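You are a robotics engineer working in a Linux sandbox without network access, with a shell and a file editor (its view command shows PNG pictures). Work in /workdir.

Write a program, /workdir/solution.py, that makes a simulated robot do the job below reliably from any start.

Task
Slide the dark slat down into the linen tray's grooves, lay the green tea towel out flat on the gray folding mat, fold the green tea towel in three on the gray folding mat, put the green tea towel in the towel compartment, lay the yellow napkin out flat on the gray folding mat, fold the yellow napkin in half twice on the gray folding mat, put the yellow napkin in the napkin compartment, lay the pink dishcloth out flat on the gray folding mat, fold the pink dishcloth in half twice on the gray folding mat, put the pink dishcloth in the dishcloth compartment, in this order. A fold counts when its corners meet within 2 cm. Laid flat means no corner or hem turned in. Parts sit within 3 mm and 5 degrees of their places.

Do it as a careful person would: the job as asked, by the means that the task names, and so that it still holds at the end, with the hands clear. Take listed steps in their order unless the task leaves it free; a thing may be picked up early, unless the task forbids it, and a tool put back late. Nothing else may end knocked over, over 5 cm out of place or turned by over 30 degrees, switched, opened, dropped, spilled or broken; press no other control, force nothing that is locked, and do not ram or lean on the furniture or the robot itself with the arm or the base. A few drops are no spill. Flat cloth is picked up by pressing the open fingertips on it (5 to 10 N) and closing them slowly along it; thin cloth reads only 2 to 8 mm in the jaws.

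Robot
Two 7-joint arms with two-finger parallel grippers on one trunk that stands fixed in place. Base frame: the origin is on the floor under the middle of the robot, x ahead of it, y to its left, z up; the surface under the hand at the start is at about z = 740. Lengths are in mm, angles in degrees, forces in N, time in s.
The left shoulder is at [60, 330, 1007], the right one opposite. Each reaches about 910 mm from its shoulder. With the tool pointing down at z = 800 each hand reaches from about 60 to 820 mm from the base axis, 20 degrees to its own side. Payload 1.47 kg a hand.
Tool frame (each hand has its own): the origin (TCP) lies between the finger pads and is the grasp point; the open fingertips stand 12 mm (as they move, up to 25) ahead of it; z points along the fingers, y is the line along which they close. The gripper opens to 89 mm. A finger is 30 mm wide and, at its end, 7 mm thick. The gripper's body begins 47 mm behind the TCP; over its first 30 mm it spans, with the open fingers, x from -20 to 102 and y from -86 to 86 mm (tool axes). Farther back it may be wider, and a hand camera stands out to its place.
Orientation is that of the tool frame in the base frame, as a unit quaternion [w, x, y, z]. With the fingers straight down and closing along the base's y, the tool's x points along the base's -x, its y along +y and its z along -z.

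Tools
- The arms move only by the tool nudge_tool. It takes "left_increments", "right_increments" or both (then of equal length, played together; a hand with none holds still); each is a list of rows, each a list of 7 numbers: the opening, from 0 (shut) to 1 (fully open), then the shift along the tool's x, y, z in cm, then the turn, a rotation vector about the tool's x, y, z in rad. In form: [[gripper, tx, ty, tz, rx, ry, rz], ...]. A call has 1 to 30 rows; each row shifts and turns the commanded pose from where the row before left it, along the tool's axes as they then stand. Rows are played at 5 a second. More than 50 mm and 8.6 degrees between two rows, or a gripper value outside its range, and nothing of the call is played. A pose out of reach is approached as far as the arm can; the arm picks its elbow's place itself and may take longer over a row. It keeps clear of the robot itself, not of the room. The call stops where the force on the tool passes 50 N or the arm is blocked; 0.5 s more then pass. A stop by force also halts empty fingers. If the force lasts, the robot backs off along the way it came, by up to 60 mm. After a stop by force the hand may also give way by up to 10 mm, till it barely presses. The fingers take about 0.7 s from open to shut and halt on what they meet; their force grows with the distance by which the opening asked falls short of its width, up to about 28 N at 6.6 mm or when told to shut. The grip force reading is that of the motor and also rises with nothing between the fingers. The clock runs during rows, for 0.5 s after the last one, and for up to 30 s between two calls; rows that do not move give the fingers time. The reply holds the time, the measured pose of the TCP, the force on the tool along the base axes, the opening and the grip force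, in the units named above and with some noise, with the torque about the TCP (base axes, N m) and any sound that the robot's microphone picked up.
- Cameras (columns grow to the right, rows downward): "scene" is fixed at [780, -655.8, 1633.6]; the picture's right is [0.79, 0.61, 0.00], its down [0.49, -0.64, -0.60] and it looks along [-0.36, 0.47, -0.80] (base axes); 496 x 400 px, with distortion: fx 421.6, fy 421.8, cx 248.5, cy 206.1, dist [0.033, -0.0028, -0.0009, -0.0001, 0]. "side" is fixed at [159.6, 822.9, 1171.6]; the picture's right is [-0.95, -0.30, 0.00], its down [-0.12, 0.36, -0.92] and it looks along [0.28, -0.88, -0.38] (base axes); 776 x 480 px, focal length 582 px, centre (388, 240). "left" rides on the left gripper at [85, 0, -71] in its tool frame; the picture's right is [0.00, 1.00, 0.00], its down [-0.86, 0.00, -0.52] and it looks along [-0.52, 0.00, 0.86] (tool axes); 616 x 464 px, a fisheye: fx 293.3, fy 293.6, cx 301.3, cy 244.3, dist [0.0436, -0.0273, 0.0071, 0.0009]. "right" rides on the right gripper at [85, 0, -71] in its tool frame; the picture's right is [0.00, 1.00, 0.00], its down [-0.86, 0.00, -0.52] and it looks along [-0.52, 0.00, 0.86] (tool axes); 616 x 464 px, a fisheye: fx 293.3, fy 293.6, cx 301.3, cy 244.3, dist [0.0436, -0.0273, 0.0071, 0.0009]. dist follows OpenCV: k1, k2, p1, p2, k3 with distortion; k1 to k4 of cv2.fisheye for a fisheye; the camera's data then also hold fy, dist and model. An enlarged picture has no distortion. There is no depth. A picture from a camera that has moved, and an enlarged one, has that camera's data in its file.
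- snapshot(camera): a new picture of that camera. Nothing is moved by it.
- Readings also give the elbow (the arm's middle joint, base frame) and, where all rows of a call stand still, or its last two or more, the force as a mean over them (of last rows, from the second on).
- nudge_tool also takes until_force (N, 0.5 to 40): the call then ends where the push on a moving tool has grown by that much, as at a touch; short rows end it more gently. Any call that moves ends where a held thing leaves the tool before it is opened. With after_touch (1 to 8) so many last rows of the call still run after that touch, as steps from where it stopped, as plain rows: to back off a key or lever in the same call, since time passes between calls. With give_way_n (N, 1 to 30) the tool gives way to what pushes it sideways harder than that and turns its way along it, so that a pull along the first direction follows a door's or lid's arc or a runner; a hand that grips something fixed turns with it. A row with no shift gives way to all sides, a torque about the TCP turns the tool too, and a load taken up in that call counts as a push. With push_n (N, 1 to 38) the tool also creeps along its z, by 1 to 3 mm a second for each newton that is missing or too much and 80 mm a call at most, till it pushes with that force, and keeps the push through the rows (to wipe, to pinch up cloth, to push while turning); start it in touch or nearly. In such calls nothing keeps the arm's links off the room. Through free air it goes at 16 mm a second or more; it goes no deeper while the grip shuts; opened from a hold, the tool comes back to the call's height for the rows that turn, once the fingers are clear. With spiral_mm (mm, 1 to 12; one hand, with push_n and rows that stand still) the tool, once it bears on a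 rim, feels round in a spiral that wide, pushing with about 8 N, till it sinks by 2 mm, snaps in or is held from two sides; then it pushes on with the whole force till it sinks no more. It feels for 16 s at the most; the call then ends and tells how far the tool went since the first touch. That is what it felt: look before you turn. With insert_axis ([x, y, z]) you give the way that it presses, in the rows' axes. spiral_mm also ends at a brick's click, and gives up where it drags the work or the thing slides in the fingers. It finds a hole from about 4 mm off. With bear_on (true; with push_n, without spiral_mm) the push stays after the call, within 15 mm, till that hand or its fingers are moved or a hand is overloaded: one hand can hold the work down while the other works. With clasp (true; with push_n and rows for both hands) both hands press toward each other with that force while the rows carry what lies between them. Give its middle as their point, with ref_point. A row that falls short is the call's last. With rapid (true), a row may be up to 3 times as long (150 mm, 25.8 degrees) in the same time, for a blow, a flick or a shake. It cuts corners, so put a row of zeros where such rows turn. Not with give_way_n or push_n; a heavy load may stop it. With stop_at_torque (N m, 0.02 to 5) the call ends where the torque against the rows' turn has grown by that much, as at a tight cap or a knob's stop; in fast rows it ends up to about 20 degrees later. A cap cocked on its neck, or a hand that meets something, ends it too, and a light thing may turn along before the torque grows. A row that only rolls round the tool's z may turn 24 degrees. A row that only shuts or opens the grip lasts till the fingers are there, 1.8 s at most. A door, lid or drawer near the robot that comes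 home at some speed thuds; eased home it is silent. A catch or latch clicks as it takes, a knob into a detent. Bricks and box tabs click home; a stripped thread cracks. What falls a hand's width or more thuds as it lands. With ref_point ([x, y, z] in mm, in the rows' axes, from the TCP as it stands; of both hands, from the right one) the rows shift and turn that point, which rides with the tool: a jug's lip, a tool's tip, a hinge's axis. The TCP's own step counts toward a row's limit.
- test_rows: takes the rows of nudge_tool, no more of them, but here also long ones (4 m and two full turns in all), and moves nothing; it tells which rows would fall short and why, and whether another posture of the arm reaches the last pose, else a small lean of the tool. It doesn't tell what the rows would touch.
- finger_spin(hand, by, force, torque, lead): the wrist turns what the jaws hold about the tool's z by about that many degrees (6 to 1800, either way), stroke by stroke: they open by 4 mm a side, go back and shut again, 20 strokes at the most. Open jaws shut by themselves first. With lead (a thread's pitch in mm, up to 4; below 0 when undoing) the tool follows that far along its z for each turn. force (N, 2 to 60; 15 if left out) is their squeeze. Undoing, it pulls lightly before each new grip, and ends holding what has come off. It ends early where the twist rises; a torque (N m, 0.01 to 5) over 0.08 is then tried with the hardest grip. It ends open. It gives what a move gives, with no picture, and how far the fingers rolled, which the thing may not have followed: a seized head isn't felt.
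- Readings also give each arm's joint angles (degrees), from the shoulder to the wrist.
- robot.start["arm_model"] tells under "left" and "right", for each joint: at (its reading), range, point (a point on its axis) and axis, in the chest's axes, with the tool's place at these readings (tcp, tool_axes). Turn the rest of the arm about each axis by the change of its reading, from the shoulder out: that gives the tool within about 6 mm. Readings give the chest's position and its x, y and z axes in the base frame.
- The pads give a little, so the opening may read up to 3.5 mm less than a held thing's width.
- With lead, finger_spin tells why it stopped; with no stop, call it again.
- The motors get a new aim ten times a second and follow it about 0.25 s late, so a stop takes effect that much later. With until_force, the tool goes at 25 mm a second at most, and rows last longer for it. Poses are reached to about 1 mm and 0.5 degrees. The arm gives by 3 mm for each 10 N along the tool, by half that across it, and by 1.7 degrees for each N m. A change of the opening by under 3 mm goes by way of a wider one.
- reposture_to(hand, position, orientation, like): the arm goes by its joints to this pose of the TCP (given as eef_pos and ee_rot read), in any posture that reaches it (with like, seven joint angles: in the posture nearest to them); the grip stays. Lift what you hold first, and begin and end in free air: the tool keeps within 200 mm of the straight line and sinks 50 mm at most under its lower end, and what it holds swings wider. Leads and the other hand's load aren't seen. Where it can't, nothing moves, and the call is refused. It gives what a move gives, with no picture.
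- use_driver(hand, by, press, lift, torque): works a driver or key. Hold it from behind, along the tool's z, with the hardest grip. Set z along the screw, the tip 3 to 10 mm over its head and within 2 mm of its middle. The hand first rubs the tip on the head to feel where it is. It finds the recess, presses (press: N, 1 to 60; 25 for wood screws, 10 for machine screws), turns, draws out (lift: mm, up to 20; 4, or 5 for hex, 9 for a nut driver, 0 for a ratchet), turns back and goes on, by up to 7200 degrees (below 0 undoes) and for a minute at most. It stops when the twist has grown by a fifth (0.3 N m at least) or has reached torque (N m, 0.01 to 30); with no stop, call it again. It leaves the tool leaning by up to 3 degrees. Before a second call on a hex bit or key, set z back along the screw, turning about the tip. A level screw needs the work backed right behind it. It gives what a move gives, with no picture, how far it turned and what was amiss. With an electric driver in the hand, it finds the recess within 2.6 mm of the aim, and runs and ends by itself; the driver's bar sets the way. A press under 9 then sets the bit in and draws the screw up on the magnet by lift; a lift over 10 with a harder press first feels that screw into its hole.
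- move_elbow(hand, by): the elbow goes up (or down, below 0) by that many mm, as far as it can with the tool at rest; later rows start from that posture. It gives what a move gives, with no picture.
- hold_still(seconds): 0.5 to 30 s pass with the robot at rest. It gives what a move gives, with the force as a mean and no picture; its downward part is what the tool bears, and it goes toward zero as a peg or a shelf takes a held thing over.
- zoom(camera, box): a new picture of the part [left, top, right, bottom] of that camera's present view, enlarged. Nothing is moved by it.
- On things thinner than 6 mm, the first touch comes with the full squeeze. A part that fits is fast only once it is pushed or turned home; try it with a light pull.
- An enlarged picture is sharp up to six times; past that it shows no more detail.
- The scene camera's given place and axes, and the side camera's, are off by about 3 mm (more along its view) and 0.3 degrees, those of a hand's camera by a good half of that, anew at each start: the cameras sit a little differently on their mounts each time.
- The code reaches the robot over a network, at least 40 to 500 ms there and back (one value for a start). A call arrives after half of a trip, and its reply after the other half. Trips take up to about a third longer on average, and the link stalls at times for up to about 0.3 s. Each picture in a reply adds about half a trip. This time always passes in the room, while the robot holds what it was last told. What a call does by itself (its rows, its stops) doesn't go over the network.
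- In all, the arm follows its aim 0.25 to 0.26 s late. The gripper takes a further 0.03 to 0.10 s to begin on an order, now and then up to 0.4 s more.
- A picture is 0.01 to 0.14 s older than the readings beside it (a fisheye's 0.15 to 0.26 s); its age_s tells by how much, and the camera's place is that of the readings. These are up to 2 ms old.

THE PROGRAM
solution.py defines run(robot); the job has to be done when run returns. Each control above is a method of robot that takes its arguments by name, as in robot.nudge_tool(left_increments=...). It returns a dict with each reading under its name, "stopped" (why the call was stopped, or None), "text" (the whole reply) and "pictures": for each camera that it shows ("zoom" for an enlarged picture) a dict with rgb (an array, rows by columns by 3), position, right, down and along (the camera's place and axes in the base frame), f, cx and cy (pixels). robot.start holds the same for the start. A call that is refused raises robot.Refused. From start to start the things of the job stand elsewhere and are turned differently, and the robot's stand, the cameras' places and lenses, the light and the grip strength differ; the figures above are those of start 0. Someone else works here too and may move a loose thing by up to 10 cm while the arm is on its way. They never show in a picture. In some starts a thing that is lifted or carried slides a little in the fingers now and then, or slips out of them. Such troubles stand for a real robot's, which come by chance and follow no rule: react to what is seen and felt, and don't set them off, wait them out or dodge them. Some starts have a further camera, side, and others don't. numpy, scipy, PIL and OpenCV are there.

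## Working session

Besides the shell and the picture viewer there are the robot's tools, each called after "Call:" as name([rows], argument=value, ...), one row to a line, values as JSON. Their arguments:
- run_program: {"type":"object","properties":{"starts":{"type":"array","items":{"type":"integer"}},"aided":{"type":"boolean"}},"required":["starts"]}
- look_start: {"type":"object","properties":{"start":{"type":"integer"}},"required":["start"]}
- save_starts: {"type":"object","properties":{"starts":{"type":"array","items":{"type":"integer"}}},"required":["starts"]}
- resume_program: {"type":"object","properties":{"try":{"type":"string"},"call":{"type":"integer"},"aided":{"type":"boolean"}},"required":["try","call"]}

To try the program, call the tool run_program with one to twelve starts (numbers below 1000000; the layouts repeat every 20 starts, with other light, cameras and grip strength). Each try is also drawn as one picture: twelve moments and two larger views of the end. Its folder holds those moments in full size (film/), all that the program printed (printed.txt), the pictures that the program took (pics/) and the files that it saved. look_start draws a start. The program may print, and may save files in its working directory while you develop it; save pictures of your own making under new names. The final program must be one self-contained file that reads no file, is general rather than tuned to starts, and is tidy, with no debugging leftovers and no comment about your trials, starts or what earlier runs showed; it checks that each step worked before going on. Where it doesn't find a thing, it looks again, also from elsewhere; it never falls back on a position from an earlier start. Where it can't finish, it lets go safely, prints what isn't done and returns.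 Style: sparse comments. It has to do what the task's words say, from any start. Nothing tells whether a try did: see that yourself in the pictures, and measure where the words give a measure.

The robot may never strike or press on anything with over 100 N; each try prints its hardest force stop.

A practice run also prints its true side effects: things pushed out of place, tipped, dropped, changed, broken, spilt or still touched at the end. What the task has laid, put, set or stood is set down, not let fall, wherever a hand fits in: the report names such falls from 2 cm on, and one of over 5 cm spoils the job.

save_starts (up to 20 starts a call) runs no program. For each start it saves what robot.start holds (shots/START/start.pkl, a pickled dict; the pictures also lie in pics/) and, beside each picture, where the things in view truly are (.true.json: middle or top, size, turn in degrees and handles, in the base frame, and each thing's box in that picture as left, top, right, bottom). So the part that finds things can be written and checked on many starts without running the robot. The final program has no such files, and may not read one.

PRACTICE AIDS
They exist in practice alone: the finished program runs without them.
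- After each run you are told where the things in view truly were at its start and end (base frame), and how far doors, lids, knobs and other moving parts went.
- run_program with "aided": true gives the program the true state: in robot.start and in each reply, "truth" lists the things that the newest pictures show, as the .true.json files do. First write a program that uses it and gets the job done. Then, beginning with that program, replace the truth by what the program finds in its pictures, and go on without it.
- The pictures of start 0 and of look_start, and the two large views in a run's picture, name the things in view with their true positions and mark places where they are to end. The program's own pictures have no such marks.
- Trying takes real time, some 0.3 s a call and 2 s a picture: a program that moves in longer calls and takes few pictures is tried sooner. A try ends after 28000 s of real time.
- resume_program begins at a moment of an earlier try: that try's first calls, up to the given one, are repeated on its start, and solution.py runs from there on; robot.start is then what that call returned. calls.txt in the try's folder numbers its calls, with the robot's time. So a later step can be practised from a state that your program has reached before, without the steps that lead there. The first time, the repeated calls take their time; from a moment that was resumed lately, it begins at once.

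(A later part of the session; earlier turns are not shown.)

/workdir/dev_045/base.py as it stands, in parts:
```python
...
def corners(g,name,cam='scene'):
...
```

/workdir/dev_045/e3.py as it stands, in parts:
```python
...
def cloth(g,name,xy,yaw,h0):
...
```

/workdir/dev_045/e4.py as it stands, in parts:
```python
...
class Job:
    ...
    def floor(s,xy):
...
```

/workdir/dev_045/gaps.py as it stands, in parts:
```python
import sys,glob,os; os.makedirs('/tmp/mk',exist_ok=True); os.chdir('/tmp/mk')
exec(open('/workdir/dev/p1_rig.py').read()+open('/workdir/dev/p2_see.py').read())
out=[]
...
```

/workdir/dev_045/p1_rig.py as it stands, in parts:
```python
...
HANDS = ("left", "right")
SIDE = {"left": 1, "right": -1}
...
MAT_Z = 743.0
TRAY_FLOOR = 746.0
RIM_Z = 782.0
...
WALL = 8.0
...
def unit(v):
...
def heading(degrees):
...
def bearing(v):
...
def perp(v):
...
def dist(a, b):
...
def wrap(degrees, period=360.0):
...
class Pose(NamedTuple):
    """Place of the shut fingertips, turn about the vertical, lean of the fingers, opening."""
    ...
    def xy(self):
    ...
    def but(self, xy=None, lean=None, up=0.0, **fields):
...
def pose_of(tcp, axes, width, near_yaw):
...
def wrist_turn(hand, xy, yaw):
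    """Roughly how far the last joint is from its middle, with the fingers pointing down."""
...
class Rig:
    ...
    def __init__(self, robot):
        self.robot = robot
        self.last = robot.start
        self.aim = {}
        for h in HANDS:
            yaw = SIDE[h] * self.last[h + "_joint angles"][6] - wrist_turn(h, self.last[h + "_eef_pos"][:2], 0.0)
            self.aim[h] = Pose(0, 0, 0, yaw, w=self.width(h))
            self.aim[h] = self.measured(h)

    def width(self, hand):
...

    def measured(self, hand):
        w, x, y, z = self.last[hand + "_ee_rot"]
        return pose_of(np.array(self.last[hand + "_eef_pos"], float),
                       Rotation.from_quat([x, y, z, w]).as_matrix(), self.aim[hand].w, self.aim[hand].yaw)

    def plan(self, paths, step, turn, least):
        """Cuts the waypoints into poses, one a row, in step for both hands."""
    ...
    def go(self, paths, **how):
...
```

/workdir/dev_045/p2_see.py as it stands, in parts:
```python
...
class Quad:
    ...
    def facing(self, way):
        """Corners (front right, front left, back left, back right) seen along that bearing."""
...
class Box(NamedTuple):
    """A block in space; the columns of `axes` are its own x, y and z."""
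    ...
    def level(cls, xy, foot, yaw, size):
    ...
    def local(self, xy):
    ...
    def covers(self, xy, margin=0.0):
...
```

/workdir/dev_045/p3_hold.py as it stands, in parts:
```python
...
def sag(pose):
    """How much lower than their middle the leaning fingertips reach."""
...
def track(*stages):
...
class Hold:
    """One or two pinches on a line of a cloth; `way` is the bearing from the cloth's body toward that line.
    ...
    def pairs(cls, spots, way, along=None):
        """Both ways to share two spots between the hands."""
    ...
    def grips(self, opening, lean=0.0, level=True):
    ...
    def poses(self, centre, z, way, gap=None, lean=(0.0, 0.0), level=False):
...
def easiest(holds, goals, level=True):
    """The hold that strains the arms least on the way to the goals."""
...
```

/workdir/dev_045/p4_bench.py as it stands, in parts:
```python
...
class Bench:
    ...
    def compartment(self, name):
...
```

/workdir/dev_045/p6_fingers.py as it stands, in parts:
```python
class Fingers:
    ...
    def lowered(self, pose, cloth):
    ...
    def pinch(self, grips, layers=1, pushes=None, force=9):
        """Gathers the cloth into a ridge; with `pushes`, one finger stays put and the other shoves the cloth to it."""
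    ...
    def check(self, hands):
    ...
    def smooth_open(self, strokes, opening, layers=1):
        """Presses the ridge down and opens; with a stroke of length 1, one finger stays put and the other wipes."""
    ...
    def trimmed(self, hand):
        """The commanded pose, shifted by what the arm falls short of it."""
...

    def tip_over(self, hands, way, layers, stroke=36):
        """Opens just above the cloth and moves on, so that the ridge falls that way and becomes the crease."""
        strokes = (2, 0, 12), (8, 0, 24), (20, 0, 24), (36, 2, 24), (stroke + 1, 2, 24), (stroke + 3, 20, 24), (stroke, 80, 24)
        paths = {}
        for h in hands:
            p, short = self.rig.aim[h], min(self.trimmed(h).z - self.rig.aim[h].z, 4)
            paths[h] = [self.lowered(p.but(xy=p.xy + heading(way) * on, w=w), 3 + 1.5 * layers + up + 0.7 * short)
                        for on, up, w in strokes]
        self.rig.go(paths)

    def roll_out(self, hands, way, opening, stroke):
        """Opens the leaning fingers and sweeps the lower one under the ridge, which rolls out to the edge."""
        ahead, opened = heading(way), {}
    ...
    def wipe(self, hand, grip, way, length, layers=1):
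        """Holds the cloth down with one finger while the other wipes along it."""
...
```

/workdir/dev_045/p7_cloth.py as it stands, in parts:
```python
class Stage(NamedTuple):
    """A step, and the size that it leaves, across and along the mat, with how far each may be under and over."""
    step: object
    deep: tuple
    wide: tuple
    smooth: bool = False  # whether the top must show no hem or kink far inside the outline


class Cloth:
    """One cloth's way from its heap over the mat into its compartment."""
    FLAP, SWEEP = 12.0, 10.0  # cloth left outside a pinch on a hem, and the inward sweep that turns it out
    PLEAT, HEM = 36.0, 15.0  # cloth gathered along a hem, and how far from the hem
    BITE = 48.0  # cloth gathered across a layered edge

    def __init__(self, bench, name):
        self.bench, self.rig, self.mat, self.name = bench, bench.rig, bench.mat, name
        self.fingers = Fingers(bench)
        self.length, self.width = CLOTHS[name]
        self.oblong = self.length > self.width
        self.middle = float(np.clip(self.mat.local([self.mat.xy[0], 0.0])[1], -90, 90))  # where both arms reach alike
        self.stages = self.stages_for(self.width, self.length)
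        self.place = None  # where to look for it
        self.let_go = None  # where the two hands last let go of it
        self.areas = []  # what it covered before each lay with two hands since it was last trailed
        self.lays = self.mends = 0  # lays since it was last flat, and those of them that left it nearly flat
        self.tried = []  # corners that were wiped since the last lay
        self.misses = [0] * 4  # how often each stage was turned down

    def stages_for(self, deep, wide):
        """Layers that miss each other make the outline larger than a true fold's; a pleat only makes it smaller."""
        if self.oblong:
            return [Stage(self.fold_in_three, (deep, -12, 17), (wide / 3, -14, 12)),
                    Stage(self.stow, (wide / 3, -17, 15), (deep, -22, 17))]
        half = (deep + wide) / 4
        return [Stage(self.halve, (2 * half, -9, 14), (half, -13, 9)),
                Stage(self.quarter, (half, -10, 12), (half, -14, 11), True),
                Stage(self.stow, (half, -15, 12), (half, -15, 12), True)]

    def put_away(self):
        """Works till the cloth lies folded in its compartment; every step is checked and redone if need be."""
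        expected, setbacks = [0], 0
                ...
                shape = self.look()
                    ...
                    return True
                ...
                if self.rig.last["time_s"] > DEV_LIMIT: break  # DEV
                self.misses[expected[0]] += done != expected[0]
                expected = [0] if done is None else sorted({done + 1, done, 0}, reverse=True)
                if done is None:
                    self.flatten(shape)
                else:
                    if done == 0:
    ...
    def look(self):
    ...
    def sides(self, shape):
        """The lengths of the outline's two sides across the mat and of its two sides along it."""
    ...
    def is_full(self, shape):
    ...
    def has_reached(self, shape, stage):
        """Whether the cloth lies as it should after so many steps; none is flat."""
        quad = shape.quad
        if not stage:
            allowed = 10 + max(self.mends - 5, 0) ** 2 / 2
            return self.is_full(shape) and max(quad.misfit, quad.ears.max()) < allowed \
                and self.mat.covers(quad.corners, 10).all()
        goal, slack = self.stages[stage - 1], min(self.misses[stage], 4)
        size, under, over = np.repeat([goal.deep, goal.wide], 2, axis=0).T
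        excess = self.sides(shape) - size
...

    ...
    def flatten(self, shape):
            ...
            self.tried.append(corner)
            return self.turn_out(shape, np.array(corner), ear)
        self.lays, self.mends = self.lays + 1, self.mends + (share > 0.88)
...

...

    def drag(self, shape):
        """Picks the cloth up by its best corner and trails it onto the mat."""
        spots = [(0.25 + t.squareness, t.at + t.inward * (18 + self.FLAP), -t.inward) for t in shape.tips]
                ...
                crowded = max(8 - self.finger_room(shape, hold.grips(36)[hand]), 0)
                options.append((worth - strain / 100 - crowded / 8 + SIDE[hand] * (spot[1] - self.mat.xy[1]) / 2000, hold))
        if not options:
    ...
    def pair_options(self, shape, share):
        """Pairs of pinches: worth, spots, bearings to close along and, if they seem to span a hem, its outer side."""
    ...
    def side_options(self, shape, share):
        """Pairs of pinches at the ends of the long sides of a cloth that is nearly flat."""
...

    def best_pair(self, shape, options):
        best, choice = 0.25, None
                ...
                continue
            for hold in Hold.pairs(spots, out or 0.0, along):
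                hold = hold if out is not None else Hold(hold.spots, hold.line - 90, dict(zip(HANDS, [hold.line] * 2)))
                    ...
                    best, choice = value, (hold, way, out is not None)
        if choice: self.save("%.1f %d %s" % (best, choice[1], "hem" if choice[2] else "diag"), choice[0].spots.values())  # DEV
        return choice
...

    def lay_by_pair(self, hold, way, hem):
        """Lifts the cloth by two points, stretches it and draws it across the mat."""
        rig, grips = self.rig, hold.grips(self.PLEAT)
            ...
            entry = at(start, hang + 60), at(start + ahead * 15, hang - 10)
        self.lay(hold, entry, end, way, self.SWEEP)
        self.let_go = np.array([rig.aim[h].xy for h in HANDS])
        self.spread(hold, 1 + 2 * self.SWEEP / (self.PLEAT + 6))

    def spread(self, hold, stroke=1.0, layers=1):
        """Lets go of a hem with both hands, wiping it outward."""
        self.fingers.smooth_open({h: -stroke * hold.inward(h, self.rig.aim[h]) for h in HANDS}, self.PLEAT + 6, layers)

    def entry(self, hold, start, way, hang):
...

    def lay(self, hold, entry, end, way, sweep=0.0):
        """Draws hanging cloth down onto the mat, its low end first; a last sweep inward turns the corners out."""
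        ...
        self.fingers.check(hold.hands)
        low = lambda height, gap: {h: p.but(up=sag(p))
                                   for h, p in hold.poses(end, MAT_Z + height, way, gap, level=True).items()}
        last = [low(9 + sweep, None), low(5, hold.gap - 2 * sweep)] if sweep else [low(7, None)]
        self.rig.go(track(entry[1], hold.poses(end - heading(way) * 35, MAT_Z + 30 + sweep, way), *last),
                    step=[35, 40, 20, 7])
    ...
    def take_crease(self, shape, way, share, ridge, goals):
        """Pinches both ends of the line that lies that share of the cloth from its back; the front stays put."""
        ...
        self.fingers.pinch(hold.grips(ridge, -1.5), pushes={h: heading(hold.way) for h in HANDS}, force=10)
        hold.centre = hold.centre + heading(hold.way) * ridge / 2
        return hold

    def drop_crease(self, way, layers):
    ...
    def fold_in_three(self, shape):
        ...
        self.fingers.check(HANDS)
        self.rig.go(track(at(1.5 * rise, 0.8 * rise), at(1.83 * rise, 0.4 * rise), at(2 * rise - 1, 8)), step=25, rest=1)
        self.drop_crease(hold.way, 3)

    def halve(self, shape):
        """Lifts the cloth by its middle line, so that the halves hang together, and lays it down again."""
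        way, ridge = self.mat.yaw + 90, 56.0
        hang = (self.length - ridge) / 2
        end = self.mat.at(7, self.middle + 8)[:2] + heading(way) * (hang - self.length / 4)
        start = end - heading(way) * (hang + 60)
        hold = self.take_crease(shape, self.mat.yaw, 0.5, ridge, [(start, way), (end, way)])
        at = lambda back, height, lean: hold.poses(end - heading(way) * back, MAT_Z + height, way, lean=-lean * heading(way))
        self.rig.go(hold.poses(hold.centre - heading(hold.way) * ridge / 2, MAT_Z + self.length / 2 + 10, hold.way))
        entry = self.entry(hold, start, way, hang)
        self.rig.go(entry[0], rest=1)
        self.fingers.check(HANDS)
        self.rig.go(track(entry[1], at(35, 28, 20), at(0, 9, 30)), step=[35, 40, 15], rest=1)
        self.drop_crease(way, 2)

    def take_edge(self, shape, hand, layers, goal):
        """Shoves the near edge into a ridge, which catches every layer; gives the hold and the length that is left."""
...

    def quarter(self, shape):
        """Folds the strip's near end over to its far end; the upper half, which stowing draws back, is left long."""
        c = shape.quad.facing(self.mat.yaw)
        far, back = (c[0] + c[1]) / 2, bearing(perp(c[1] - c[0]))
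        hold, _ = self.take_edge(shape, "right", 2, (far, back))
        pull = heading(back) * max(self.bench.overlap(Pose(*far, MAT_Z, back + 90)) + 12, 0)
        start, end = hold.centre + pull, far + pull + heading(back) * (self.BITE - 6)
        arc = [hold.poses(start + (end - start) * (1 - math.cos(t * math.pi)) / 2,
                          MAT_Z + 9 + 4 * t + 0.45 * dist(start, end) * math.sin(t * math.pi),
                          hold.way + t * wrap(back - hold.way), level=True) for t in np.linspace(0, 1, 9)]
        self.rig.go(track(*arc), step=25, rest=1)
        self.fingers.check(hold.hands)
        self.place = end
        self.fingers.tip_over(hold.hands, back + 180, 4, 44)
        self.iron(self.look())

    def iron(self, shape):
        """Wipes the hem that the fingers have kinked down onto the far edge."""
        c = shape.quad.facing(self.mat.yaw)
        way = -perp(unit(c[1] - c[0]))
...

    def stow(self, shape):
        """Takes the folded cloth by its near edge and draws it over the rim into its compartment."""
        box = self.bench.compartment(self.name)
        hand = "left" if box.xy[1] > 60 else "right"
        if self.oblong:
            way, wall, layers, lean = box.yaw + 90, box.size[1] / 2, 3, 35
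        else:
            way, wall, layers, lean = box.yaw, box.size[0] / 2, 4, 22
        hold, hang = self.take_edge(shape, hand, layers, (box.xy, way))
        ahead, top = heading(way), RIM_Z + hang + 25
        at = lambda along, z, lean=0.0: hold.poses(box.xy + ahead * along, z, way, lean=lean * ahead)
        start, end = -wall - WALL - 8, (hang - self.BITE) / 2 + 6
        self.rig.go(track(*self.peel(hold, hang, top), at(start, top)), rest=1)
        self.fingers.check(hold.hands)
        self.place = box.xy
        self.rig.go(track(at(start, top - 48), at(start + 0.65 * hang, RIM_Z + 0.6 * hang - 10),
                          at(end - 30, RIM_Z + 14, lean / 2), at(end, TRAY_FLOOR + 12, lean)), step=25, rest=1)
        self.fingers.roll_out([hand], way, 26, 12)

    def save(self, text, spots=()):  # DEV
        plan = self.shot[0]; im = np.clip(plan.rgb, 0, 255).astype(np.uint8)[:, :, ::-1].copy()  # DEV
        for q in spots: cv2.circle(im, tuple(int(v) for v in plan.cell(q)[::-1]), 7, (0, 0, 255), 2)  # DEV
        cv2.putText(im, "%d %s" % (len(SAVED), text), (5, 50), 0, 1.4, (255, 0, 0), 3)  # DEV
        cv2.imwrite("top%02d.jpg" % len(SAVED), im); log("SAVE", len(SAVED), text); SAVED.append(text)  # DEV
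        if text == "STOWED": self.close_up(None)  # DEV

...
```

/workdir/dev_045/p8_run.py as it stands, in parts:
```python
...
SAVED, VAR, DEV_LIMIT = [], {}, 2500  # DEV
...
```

View /tmp/o.png

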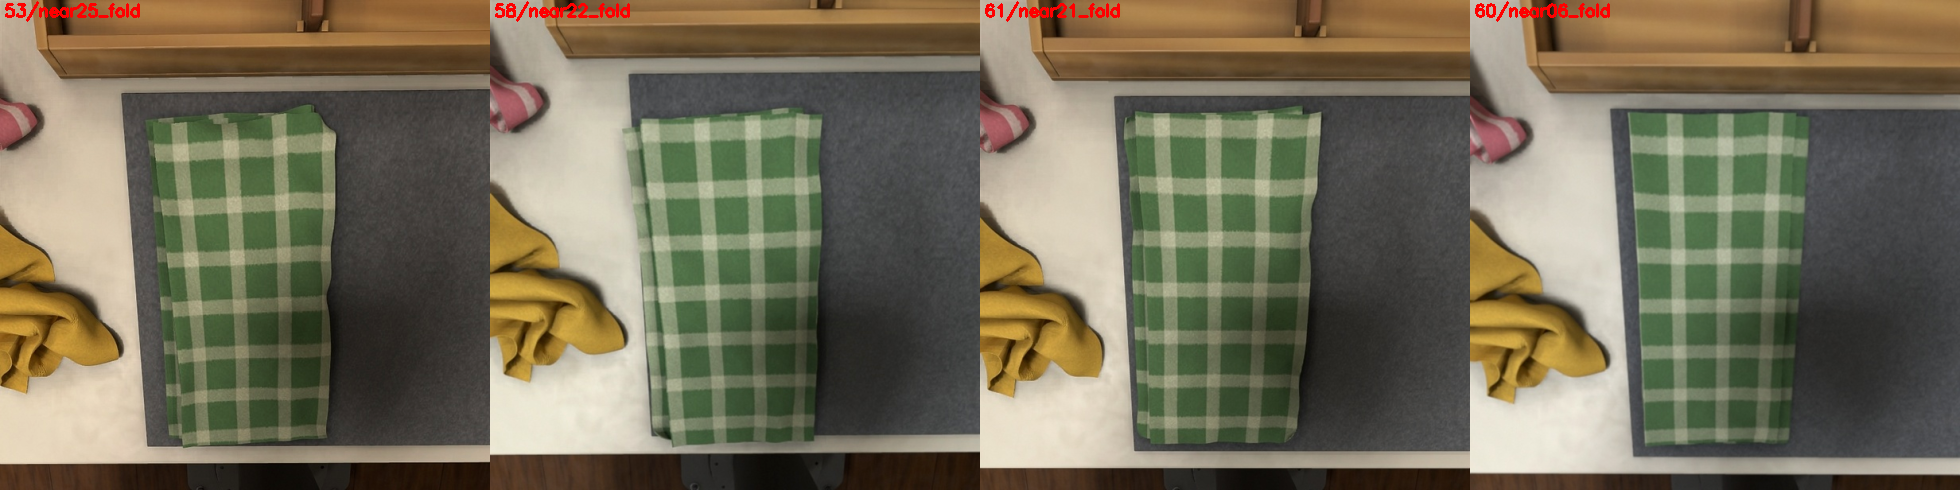

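```bash
cd /workdir/dev; cat > /tmp/e.py <<'E'
import re
def sub(f, a, b, n=1):
    s=open(f).read(); assert s.count(a)>=1, (f,a); assert n!=1 or s.count(a)==1,(f,a,s.count(a)); open(f,'w').write(s.replace(a,b))
def fn(f, name, new):
    s=open(f).read(); m=re.search(r'    def %s\(.*?(?=\n\n    def |\n\n    # |\n\n\n|\Z)'%name, s, re.S); assert m,name
    open(f,'w').write(s[:m.start()]+new.strip('\n')+s[m.end():])
E
cp /tmp/e.py /workdir/dev/e.py; python3 - <<'E'
from e import *
sub('p1_rig.py','''        self.aim = {}
        for h in HANDS:
            yaw = SIDE[h] * self.last[h + "_joint angles"][6] - wrist_turn(h, self.last[h + "_eef_pos"][:2], 0.0)
            self.aim[h] = Pose(0, 0, 0, yaw, w=self.width(h))
            self.aim[h] = self.measured(h)
''','''        self.aim = {h: Pose(0, 0, 0, 0, w=self.width(h)) for h in HANDS}
        self.aim = {h: self.measured(h) for h in HANDS}
''')
fn('p1_rig.py','measured','''
    def measured(self, hand):
        tcp, (w, x, y, z) = np.array(self.last[hand + "_eef_pos"], float), self.last[hand + "_ee_rot"]
        rough_yaw = SIDE[hand] * self.last[hand + "_joint angles"][6] - wrist_turn(hand, tcp[:2], 0.0)
        return pose_of(tcp, Rotation.from_quat([x, y, z, w]).as_matrix(), self.aim[hand].w, rough_yaw)
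''')
fn('p6_fingers.py','tip_over','''
    def tip_over(self, hands, way, layers, stroke=36):
        """Opens just above the cloth and moves on, so that the ridge falls that way and becomes the crease."""
        strokes = (2, 0, 12), (8, 0, 24), (20, 0, 24), (36, 2, 24), (stroke + 1, 2, 24), (stroke + 3, 20, 24), (stroke, 80, 24)
        paths = {}
        for h in hands:
            p, short = self.rig.aim[h], min(self.trimmed(h).z - self.rig.aim[h].z, 4)
            lean = lambda on: p.lean - heading(way) * min(p.lean @ heading(way), 0) * np.clip(on / 36 - 0.25, 0, 0.75)
            paths[h] = [self.lowered(p.but(xy=p.xy + heading(way) * on, lean=lean(on), w=w),
                                     3 + 1.5 * layers + up + 0.7 * short) for on, up, w in strokes]
        self.rig.go(paths)
''')
f='p7_cloth.py'
sub(f,'''    wide: tuple
''','''    wide: tuple
    loose: int  # the corner of the outline at which the top layer has a corner of its own
''')
sub(f,'''        self.middle = float(np.clip(self.mat.local([self.mat.xy[0], 0.0])[1], -90, 90))  # where both arms reach alike
''','')
fn(f,'stages_for','''
    def stages_for(self, deep, wide):
        """Layers that miss each other make the outline larger than a true fold's; a pleat only makes it smaller."""
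        deep, wide = max(deep, self.width - 2), max(wide, self.length - 2)
        if self.oblong:
            return [Stage(self.fold_in_three, (deep, -12, 19), (wide / 3, -14, 20), 3),
                    Stage(self.stow, (wide / 3, -17, 20), (deep, -22, 19), 2)]
        half = (deep + wide) / 4
        return [Stage(self.halve, (half, -13, 9), (2 * half, -9, 14), 3),
                Stage(self.quarter, (half, -14, 11), (half, -10, 12), 3, True),
                Stage(self.stow, (half, -15, 12), (half, -15, 12), 1, True)]
''')
sub(f,'''                self.misses[expected[0]] += done != expected[0]
                expected = [0] if done is None else sorted({done + 1, done, 0}, reverse=True)
                if done is None:
                    self.flatten(shape)
''','''                goal, expected = expected[0], [0] if done is None else sorted({done + 1, done, 0}, reverse=True)
                self.misses[goal] += done != goal
                if done is None:
                    self.flatten(shape, goal)
''')
fn(f,'is_full','''
    def lacks(self, shape):
        """How much each side, counter-clockwise from the far one, is too short for the flat cloth."""
        excess = self.sides(shape) - np.repeat([self.width, self.length], 2)
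        return (np.clip(max(excess[:2].mean(), excess[2:].mean()), -3, 3) - excess)[[2, 1, 3, 0]]

    def is_flat(self, shape):
        quad, lacks, slack = shape.quad, self.lacks(shape), max(self.mends - 8, 0) ** 2 / 3
        return -12 < lacks.min() and lacks.max() < 9 + slack and max(quad.misfit, quad.ears.max()) < 10 + slack \\
            and shape.area > (0.92 - slack / 300) * self.length * self.width and self.mat.covers(quad.corners, 10).all()
''')
sub(f,'''        quad = shape.quad
        if not stage:
            allowed = 10 + max(self.mends - 5, 0) ** 2 / 2
            return self.is_full(shape) and max(quad.misfit, quad.ears.max()) < allowed \\
                and self.mat.covers(quad.corners, 10).all()
        goal, slack = self.stages[stage - 1], min(self.misses[stage], 4)
''','''        if not stage:
            return self.is_flat(shape)
        quad, goal, slack = shape.quad, self.stages[stage - 1], min(self.misses[stage], 4)
''')
fn(f,'flatten','''
    def flatten(self, shape, missed):
        """One step toward flat; `missed` is the stage that the last step should have reached."""
        self.place, share = self.mat.xy, shape.area / (self.length * self.width)
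        if self.oblong and missed == 1 and shape.quad.misfit < 25 and share < 0.5:
            return self.unfold(shape)
        for corner, inward, reach in self.tucks(shape) if share > 0.88 else ():
            if all(dist(corner, before) > 60 for before in self.tried):
                self.tried.append(corner)
                return self.turn_out(corner, inward, reach)
        self.lays, self.mends = self.lays + 1, self.mends + (share > 0.85)
        stuck = len(self.areas) > 1 and share < min(1.05 * max(self.areas[-2:]), 0.8) \\
            and self.areas[-1] < 1.05 * self.areas[-2]
        pair, over = None, share > 0.85 and self.mends % 4 == 0  # what stays tucked under is brought to the top
        if not stuck and self.mat.covers(shape.centre, 20):
            pair = self.best_pair(shape, [*self.pair_options(shape, share), *self.side_options(shape, share)], over)
        self.let_go, self.tried, self.areas = None, [], self.areas + [share] if pair else []
        if pair:
            return self.lay_by_pair(*pair, over)
        self.drag(shape, shape.quad.facing(self.mat.yaw)[self.stages[missed - 1].loose] if missed else None)

    def tucks(self, shape):
        """Corners that may be turned in, or end a hem that is: the place, the way inward and how far it may reach."""
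        c, lacks = shape.quad.facing(self.mat.yaw), self.lacks(shape)
        if lacks.max() > 9 and self.mends % 4 not in (1, 3) or lacks.max() > 9 and self.mends < 3:
            return
        for ear, corner in sorted(zip(shape.quad.ears, shape.quad.corners.tolist()), reverse=True):
            if 10 <= ear < 38:
                turn = 45 + 90 * math.floor((bearing(shape.centre - corner) - self.mat.yaw) / 90)
                yield np.array(corner), heading(self.mat.yaw + turn), min(2 * ear + 22, 84)
        for k in np.flatnonzero(lacks > 9):
            along = unit(c[(k + 1) % 4] - c[k])
            for corner, inward in ((c[k], along), (c[(k + 1) % 4], -along)):
                yield corner + perp(along) * 16, inward, min(lacks[k] + 35, 84)
''')
fn(f,'turn_out','''
    def turn_out(self, corner, inward, reach):
        """Wipes a corner outward, in case something lies turned in on top."""
        hold = easiest([Hold({hand: corner + inward * reach}, bearing(-inward)) for hand in HANDS], [])
        self.save("wipe %.0f" % reach, hold.spots.values())  # DEV
        (hand, grip), = hold.grips(0).items()
        self.fingers.wipe(hand, grip, -inward, reach)

    def unfold(self, shape):
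        """Draws the top layer of a cloth that is folded in three back out."""
        way = self.mat.yaw - 90
        y = self.mat.local(shape.quad.facing(way)[2:].mean(0))[1]
        end = self.mat.at(4, max(y - self.length + 45, -180))[:2]
        hold = self.take_crease(shape, way, 0.72, self.PLEAT, [(end, way)])
        self.lay(hold, [hold.poses(hold.centre, MAT_Z + 60, hold.way),
                        hold.poses(end - heading(way) * 90, MAT_Z + 70, way)], end, way)
        self.fingers.smooth_open({h: heading(way) for h in HANDS}, self.PLEAT + 10)
''')
sub(f,'''    def drag(self, shape):
        """Picks the cloth up by its best corner and trails it onto the mat."""''','''    def drag(self, shape, loose):
        """Picks the cloth up by its best corner, a loose one if that is known, and trails it onto the mat."""''')
sub(f,'''                options.append((worth - strain''','''                worth += loose is not None and dist(spot, loose) < 55
                options.append((worth - strain''')
sub(f,'def best_pair(self, shape, options):','def best_pair(self, shape, options, over):')
sub(f,'Hold.pairs(spots, out or 0.0, along):','Hold.pairs(spots, (out or 0.0) + 180 * over, along):')
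sub(f,'''"hem" if choice[2] else "diag")''','''"over" if over else "hem" if choice[2] else "diag")''')
sub(f,'''    def lay_by_pair(self, hold, way, hem):
        """Lifts the cloth by two points, stretches it and draws it across the mat."""''','''    def lay_by_pair(self, hold, way, hem, over):
        """Lifts the cloth by two points, stretches it and draws it across the mat; a turned hem is not pressed."""''')
sub(f,'''        self.lay(hold, entry, end, way, self.SWEEP)
        self.let_go = np.array([rig.aim[h].xy for h in HANDS])
        self.spread(hold, 1 + 2 * self.SWEEP / (self.PLEAT + 6))

    def spread(self, hold, stroke=1.0, layers=1):
        """Lets go of a hem with both hands, wiping it outward."""
        self.fingers.smooth_open({h: -stroke * hold.inward(h, self.rig.aim[h]) for h in HANDS}, self.PLEAT + 6, layers)
''','''        self.lay(hold, entry, end, way, 0 if over else self.SWEEP, 16 if over else 7)
        self.let_go = np.array([rig.aim[h].xy for h in HANDS])
        if over:
            return rig.go({h: [p.but(w=36), p.but(w=36, up=5), p.but(w=36, up=80)] for h, p in rig.aim.items()}, least=2)
        stroke = 1 + 2 * self.SWEEP / (self.PLEAT + 6)
        self.fingers.smooth_open({h: -stroke * hold.inward(h, rig.aim[h]) for h in HANDS}, self.PLEAT + 6)
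''')
sub(f,'def lay(self, hold, entry, end, way, sweep=0.0):','def lay(self, hold, entry, end, way, sweep=0.0, height=7.0):')
sub(f,'''        low = lambda height, gap: {h: p.but(up=sag(p))
                                   for h, p in hold.poses(end, MAT_Z + height, way, gap, level=True).items()}
        last = [low(9 + sweep, None), low(5, hold.gap - 2 * sweep)] if sweep else [low(7, None)]
''','''        low = lambda up, gap: {h: p.but(up=sag(p)) for h, p in hold.poses(end, MAT_Z + up, way, gap, level=True).items()}
        last = [low(9 + sweep, None), low(5, hold.gap - 2 * sweep)] if sweep else [low(height, None)]
''')
sub(f,'''        hold.centre = hold.centre + heading(hold.way) * ridge / 2
''','''        hold.centre, hold.gap = hold.centre + heading(hold.way) * ridge / 2, hold.gap + 3
''')
sub(f,'at(2 * rise - 1, 8)','at(2 * rise + 2, 11)')
fn(f,'halve','''
    def halve(self, shape):
        """Lifts the cloth by its middle line, so that the halves hang together, and lays it down again."""
        way, ridge = self.mat.yaw, 56.0
        hang, y = (self.length - ridge) / 2, np.clip(self.mat.local(shape.centre)[1], 20, 70)
        hold = self.take_crease(shape, way, 0.5, ridge, [(self.mat.at(x, y)[:2], way) for x in (-185, 35)])
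        at = lambda x, up, lean: hold.poses(self.mat.at(x, y)[:2], MAT_Z + up, way, lean=-lean * heading(way))
        lifted = hold.poses(hold.centre - heading(hold.way) * ridge / 2, MAT_Z + hang + 40, hold.way)
        self.rig.go(track(lifted, at(-170, hang + 40, 22), at(-185, hang + 30, 25)), step=[45, 40, 10], rest=2)
        self.fingers.check(HANDS)
        self.rig.go(track(at(-100, hang - 15, 25), at(0, 28, 25), at(35, 9, 30)), step=[30, 35, 15], rest=1)
        self.drop_crease(way, 2)
''')
fn(f,'take_edge','''
    def take_edge(self, shape, hand, side, layers, bite, goal):
        """Shoves an edge into a ridge, which catches every layer; gives the hold and the length that is left."""
        edge, out, length = shape.edge(side, 16)
        room = min(self.mat.room(edge + perp(out) * aside, out) for aside in (15, -15))
        opening = bite + float(np.clip(room - 9, -8, 5))
        hold = easiest([Hold({hand: edge - out * (bite - opening / 2)}, bearing(out))], [goal])
        self.save("edge %.0f" % bite, hold.spots.values())  # DEV
        self.fingers.pinch(hold.grips(opening, (2.0 + layers) * 48 / bite), layers, {hand: -out})
        hold.centre = edge - out * bite
        return hold, length - bite
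''')
fn(f,'peel','')
fn(f,'quarter','''
    def quarter(self, shape):
        """Folds the strip's left end over to its right end, with the hems rather than the creases in line."""
        c, bite = shape.quad.facing(self.mat.yaw - 90), 48.0
        hems = [min(width, self.width / 2 + 2) - width / 2 for width in (dist(c[0], c[1]), dist(c[2], c[3]))]
        far, back = (c[0] + c[1]) / 2 + unit(c[1] - c[0]) * 0.7 * (hems[0] - hems[1]), bearing(perp(c[1] - c[0]))
        hold, _ = self.take_edge(shape, "right", self.mat.yaw + 90, 2, bite, (far, back))
        start, end = hold.centre, far + heading(back) * (bite - 8)
        arc = [hold.poses(start + (end - start) * (1 - math.cos(t * math.pi)) / 2,
                          MAT_Z + 9 + 4 * t + 0.45 * dist(start, end) * math.sin(t * math.pi),
                          hold.way + t * wrap(back - hold.way), level=True) for t in np.linspace(0, 1, 9)]
        self.rig.go(track(*arc), step=25, rest=1)
        self.fingers.check(hold.hands)
        self.place = end
        self.fingers.tip_over(hold.hands, back + 180, 4, 44)
        self.iron(self.look())
''')
sub(f,'''        """Wipes the hem that the fingers have kinked down onto the far edge."""
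        c = shape.quad.facing(self.mat.yaw)''','''        """Wipes the hem that the fingers have kinked down onto the right edge."""
        c = shape.quad.facing(self.mat.yaw - 90)''')
fn(f,'stow','''
    def stow(self, shape):
        """Takes the folded cloth by its near hems and draws it over the rim into its compartment."""
        box = self.bench.compartment(self.name)
        hand = "left" if box.xy[1] > 60 else "right"
        if self.oblong:
            way, wall, layers, bite, lean = box.yaw + 90, box.size[1] / 2, 3, 64.0, 35
        else:
            way, wall, layers, bite, lean = box.yaw, box.size[0] / 2, 4, 52.0, 22
        side = self.mat.yaw + 180
        side = VAR.get("side", side); bite = VAR.get("bite", bite)  # DEV
        if "way" in VAR: way = VAR["way"]; box = Box.level(self.mat.at(0, 30)[:2], TRAY_FLOOR, box.yaw, box.size)  # DEV
        hold, hang = self.take_edge(shape, hand, side, layers, bite, (box.xy, way))
        ahead, top = heading(way), RIM_Z + hang + 25
        at = lambda along, z, lean=0.0: hold.poses(box.xy + ahead * along, z, way, lean=lean * ahead)
        peeled = hold.centre - heading(hold.way) * (0.75 * hang - bite / 2)
        start, end = -wall - WALL - 8, (hang - bite) / 2 + 6
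        self.rig.go(track(hold.poses(peeled, MAT_Z + 0.8 * hang + 20, hold.way), hold.poses(peeled, top, hold.way),
                          at(start, top)), rest=1)
        self.fingers.check(hold.hands)
        self.place = box.xy
        self.rig.go(track(at(start, top - 48), at(start + 0.65 * hang, RIM_Z + 0.6 * hang - 10),
                          at(end - 30, RIM_Z + 14, lean / 2), at(end, TRAY_FLOOR + 12, lean)), step=25, rest=1)
        self.fingers.roll_out([hand], way, 26, VAR.get("stroke", bite / 2 - 10))
''')
sub(f,'''    BITE = 48.0  # cloth gathered across a layered edge
''','')
s=open(f).read(); s=s.replace("\n\n\n\n    def","\n\n    def"); open(f,'w').write(s)
E
grep -n "BITE\|is_full\|self.middle\|spread(" p*.py; cat t.py; cat build.sh; ls; ls ../shots
```

```text
import sys,os,glob,traceback; sys.path.insert(0,'/workdir/dev'); os.makedirs('/tmp/mk',exist_ok=True); os.chdir('/tmp/mk')
from mock import *
src=''.join(open(f).read() for f in sorted(glob.glob('/workdir/dev/p[0-9]_*.py')))
Mock.zoom=lambda s,camera,box:{'pictures':{'zoom':{'rgb':np.full((4,4,3),9,np.uint8)}}}
a,b=int(sys.argv[1]),int(sys.argv[2])
for idx in range(a,b):
    rng=np.random.default_rng(idx)
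    name='GYK'[idx%3]; n={'G':'green','Y':'yellow','K':'pink'}[name]
    heap={'G':rect((374,-418),110,170,10),'Y':rect((387,293),120,170,30),'K':rect((540,346),80,170,0)}[name]
    def blob():
        k=rng.integers(3,8); t=np.sort(rng.uniform(0,6.28,k)); r=rng.uniform(70,190,k)
        return np.c_[400+rng.normal(0,25)+0.75*r*np.cos(t),-70+rng.normal(0,40)+r*np.sin(t)]
    cone=[[[390,-250],[310,0],[480,120],[500,-40]] if idx%2 else rect((400,-70),240,200,25*idx)]
    if idx>=6: cone+=[blob() for _ in range(3)]
    c=np.array([400,-70])+(rng.normal(0,8,2) if idx>=6 else 0); y=rng.normal(0,4)
    L={'Y':260,'K':256}.get(name)
    seq=[heap]+cone+([rect(c,250,416,y),rect(c,270,416,y),rect((400,-70),270,416,2),rect((400,60),270,140),rect((652,-314),140,270)] if name=='G' else [rect(c,L,235,y),rect(c,L,L,y),rect((400,-70),L,L,3),rect((404,-10),L,130,y),rect((454,-10),130,130,y),rect((454,-10),130,130,y),rect((652,-53 if name=='Y' else 131),130,130)])
    g={}; exec(src.replace('{"green": jobs[1:], "yellow": jobs[2:], "pink": jobs[:1:-1]}[VAR["cloth"]]','jobs[1:]'),g); m=Mock(idx%20,[[(n,p)] for p in seq]); m.t=31
    def survey(self): self.tray=g['Box'].level((652,-130),740,0,g['TRAY_SIZE']); self.mat=g['Box'].level((401,-70),740,0,g['MAT_SIZE'])
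    g['Bench'].survey=survey; g['Bench'].recheck_tray=lambda s,v:None; g['Slat'].install=lambda s:True
    g["DEV_LIMIT"]=900; g["Cloth"].keep_stowed=lambda s:True; g['CLOTHS']={n:g['CLOTHS'][n]}
    oplan=g['Rig'].plan
    def plan(self,*a):
        c=oplan(self,*a)
        for h,ps in c.items():
            j=max(abs(g['wrist_turn'](h,p.xy,p.yaw)) for p in ps[1:]); st=max(g['stretch_of'](h,p) for p in ps[1:])
            if j>160 or st>645: print('  LIMIT',idx,h,round(j),round(st),np.round(ps[-1]),[f.name for f in traceback.extract_stack()[-6:-2]])
        return c
    g['Rig'].plan=plan
    try: g['run'](m)
    except Exception: traceback.print_exc(limit=-3)
    print('==',idx,n,round(m.t),m.k,len(seq),g['SAVED'])
#!/bin/bash
cd /workdir; cat dev/p[0-9]_*.py > solution.py; python3 -m py_compile solution.py && wc -l solution.py
after.py
base.py
build.sh
cam.py
corners.py
crop.py
crop2.py
e.py
e1.py
e2.py
e3.py
e4.py
e5.py
e6.py
e7.py
e8.py
ex.py
gaps.py
job5.py
lib.py
mock.py
mont.py
mont2.py
p1_rig.py
p2_see.py
p3_hold.py
p4_bench.py
p5_slat.py
p6_fingers.py
p7_cloth.py
p8_run.py
pairs.py
qs.py
st.sh
t.py
tops.py
vars.py
0
1
10
11
12
13
14
15
16
17
18
19
2
3
30
34
35
36
37
38
39
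4
40
41
42
43
44
45
46
47
48
49
5
50
51
52
6
7
8
9
```

```bash
cd /workdir; ls dev; wc -l dev/p[0-9]_*.py; cat dev/build.sh; cat dev/t.py
```

```text
after.py
base.py
build.sh
cam.py
corners.py
crop.py
crop2.py
e.py
e1.py
e2.py
e3.py
e4.py
e5.py
e6.py
e7.py
e8.py
ex.py
gaps.py
job5.py
lib.py
mock.py
mont.py
mont2.py
p1_rig.py
p2_see.py
p3_hold.py
p4_bench.py
p5_slat.py
p6_fingers.py
p7_cloth.py
p8_run.py
pairs.py
qs.py
st.sh
t.py
tops.py
vars.py
  258 dev/p1_rig.py
  310 dev/p2_see.py
  129 dev/p3_hold.py
  143 dev/p4_bench.py
  344 dev/p5_slat.py
  109 dev/p6_fingers.py
  485 dev/p7_cloth.py
   24 dev/p8_run.py
 1802 total
#!/bin/bash
cd /workdir; cat dev/p[0-9]_*.py > solution.py; python3 -m py_compile solution.py && wc -l solution.py
import sys,os,glob,traceback; sys.path.insert(0,'/workdir/dev'); os.makedirs('/tmp/mk',exist_ok=True); os.chdir('/tmp/mk')
from mock import *
src=''.join(open(f).read() for f in sorted(glob.glob('/workdir/dev/p[0-9]_*.py')))
Mock.zoom=lambda s,camera,box:{'pictures':{'zoom':{'rgb':np.full((4,4,3),9,np.uint8)}}}
a,b=int(sys.argv[1]),int(sys.argv[2])
for idx in range(a,b):
    rng=np.random.default_rng(idx)
    name='GYK'[idx%3]; n={'G':'green','Y':'yellow','K':'pink'}[name]
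    heap={'G':rect((374,-418),110,170,10),'Y':rect((387,293),120,170,30),'K':rect((540,346),80,170,0)}[name]
    def blob():
        k=rng.integers(3,8); t=np.sort(rng.uniform(0,6.28,k)); r=rng.uniform(70,190,k)
        return np.c_[400+rng.normal(0,25)+0.75*r*np.cos(t),-70+rng.normal(0,40)+r*np.sin(t)]
    cone=[[[390,-250],[310,0],[480,120],[500,-40]] if idx%2 else rect((400,-70),240,200,25*idx)]
    if idx>=6: cone+=[blob() for _ in range(3)]
    c=np.array([400,-70])+(rng.normal(0,8,2) if idx>=6 else 0); y=rng.normal(0,4)
    L={'Y':260,'K':256}.get(name)
    seq=[heap]+cone+([rect(c,250,416,y),rect(c,270,416,y),rect((400,-70),270,416,2),rect((400,60),270,140),rect((652,-314),140,270)] if name=='G' else [rect(c,L,235,y),rect(c,L,L,y),rect((400,-70),L,L,3),rect((404,-10),L,130,y),rect((454,-10),130,130,y),rect((454,-10),130,130,y),rect((652,-53 if name=='Y' else 131),130,130)])
    g={}; exec(src.replace('{"green": jobs[1:], "yellow": jobs[2:], "pink": jobs[:1:-1]}[VAR["cloth"]]','jobs[1:]'),g); m=Mock(idx%20,[[(n,p)] for p in seq]); m.t=31
    def survey(self): self.tray=g['Box'].level((652,-130),740,0,g['TRAY_SIZE']); self.mat=g['Box'].level((401,-70),740,0,g['MAT_SIZE'])
    g['Bench'].survey=survey; g['Bench'].recheck_tray=lambda s,v:None; g['Slat'].install=lambda s:True
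    g["DEV_LIMIT"]=900; g["Cloth"].keep_stowed=lambda s:True; g['CLOTHS']={n:g['CLOTHS'][n]}
    oplan=g['Rig'].plan
    def plan(self,*a):
        c=oplan(self,*a)
        for h,ps in c.items():
            j=max(abs(g['wrist_turn'](h,p.xy,p.yaw)) for p in ps[1:]); st=max(g['stretch_of'](h,p) for p in ps[1:])
            if j>160 or st>645: print('  LIMIT',idx,h,round(j),round(st),np.round(ps[-1]),[f.name for f in traceback.extract_stack()[-6:-2]])
        return c
    g['Rig'].plan=plan
    try: g['run'](m)
    except Exception: traceback.print_exc(limit=-3)
    print('==',idx,n,round(m.t),m.k,len(seq),g['SAVED'])
```

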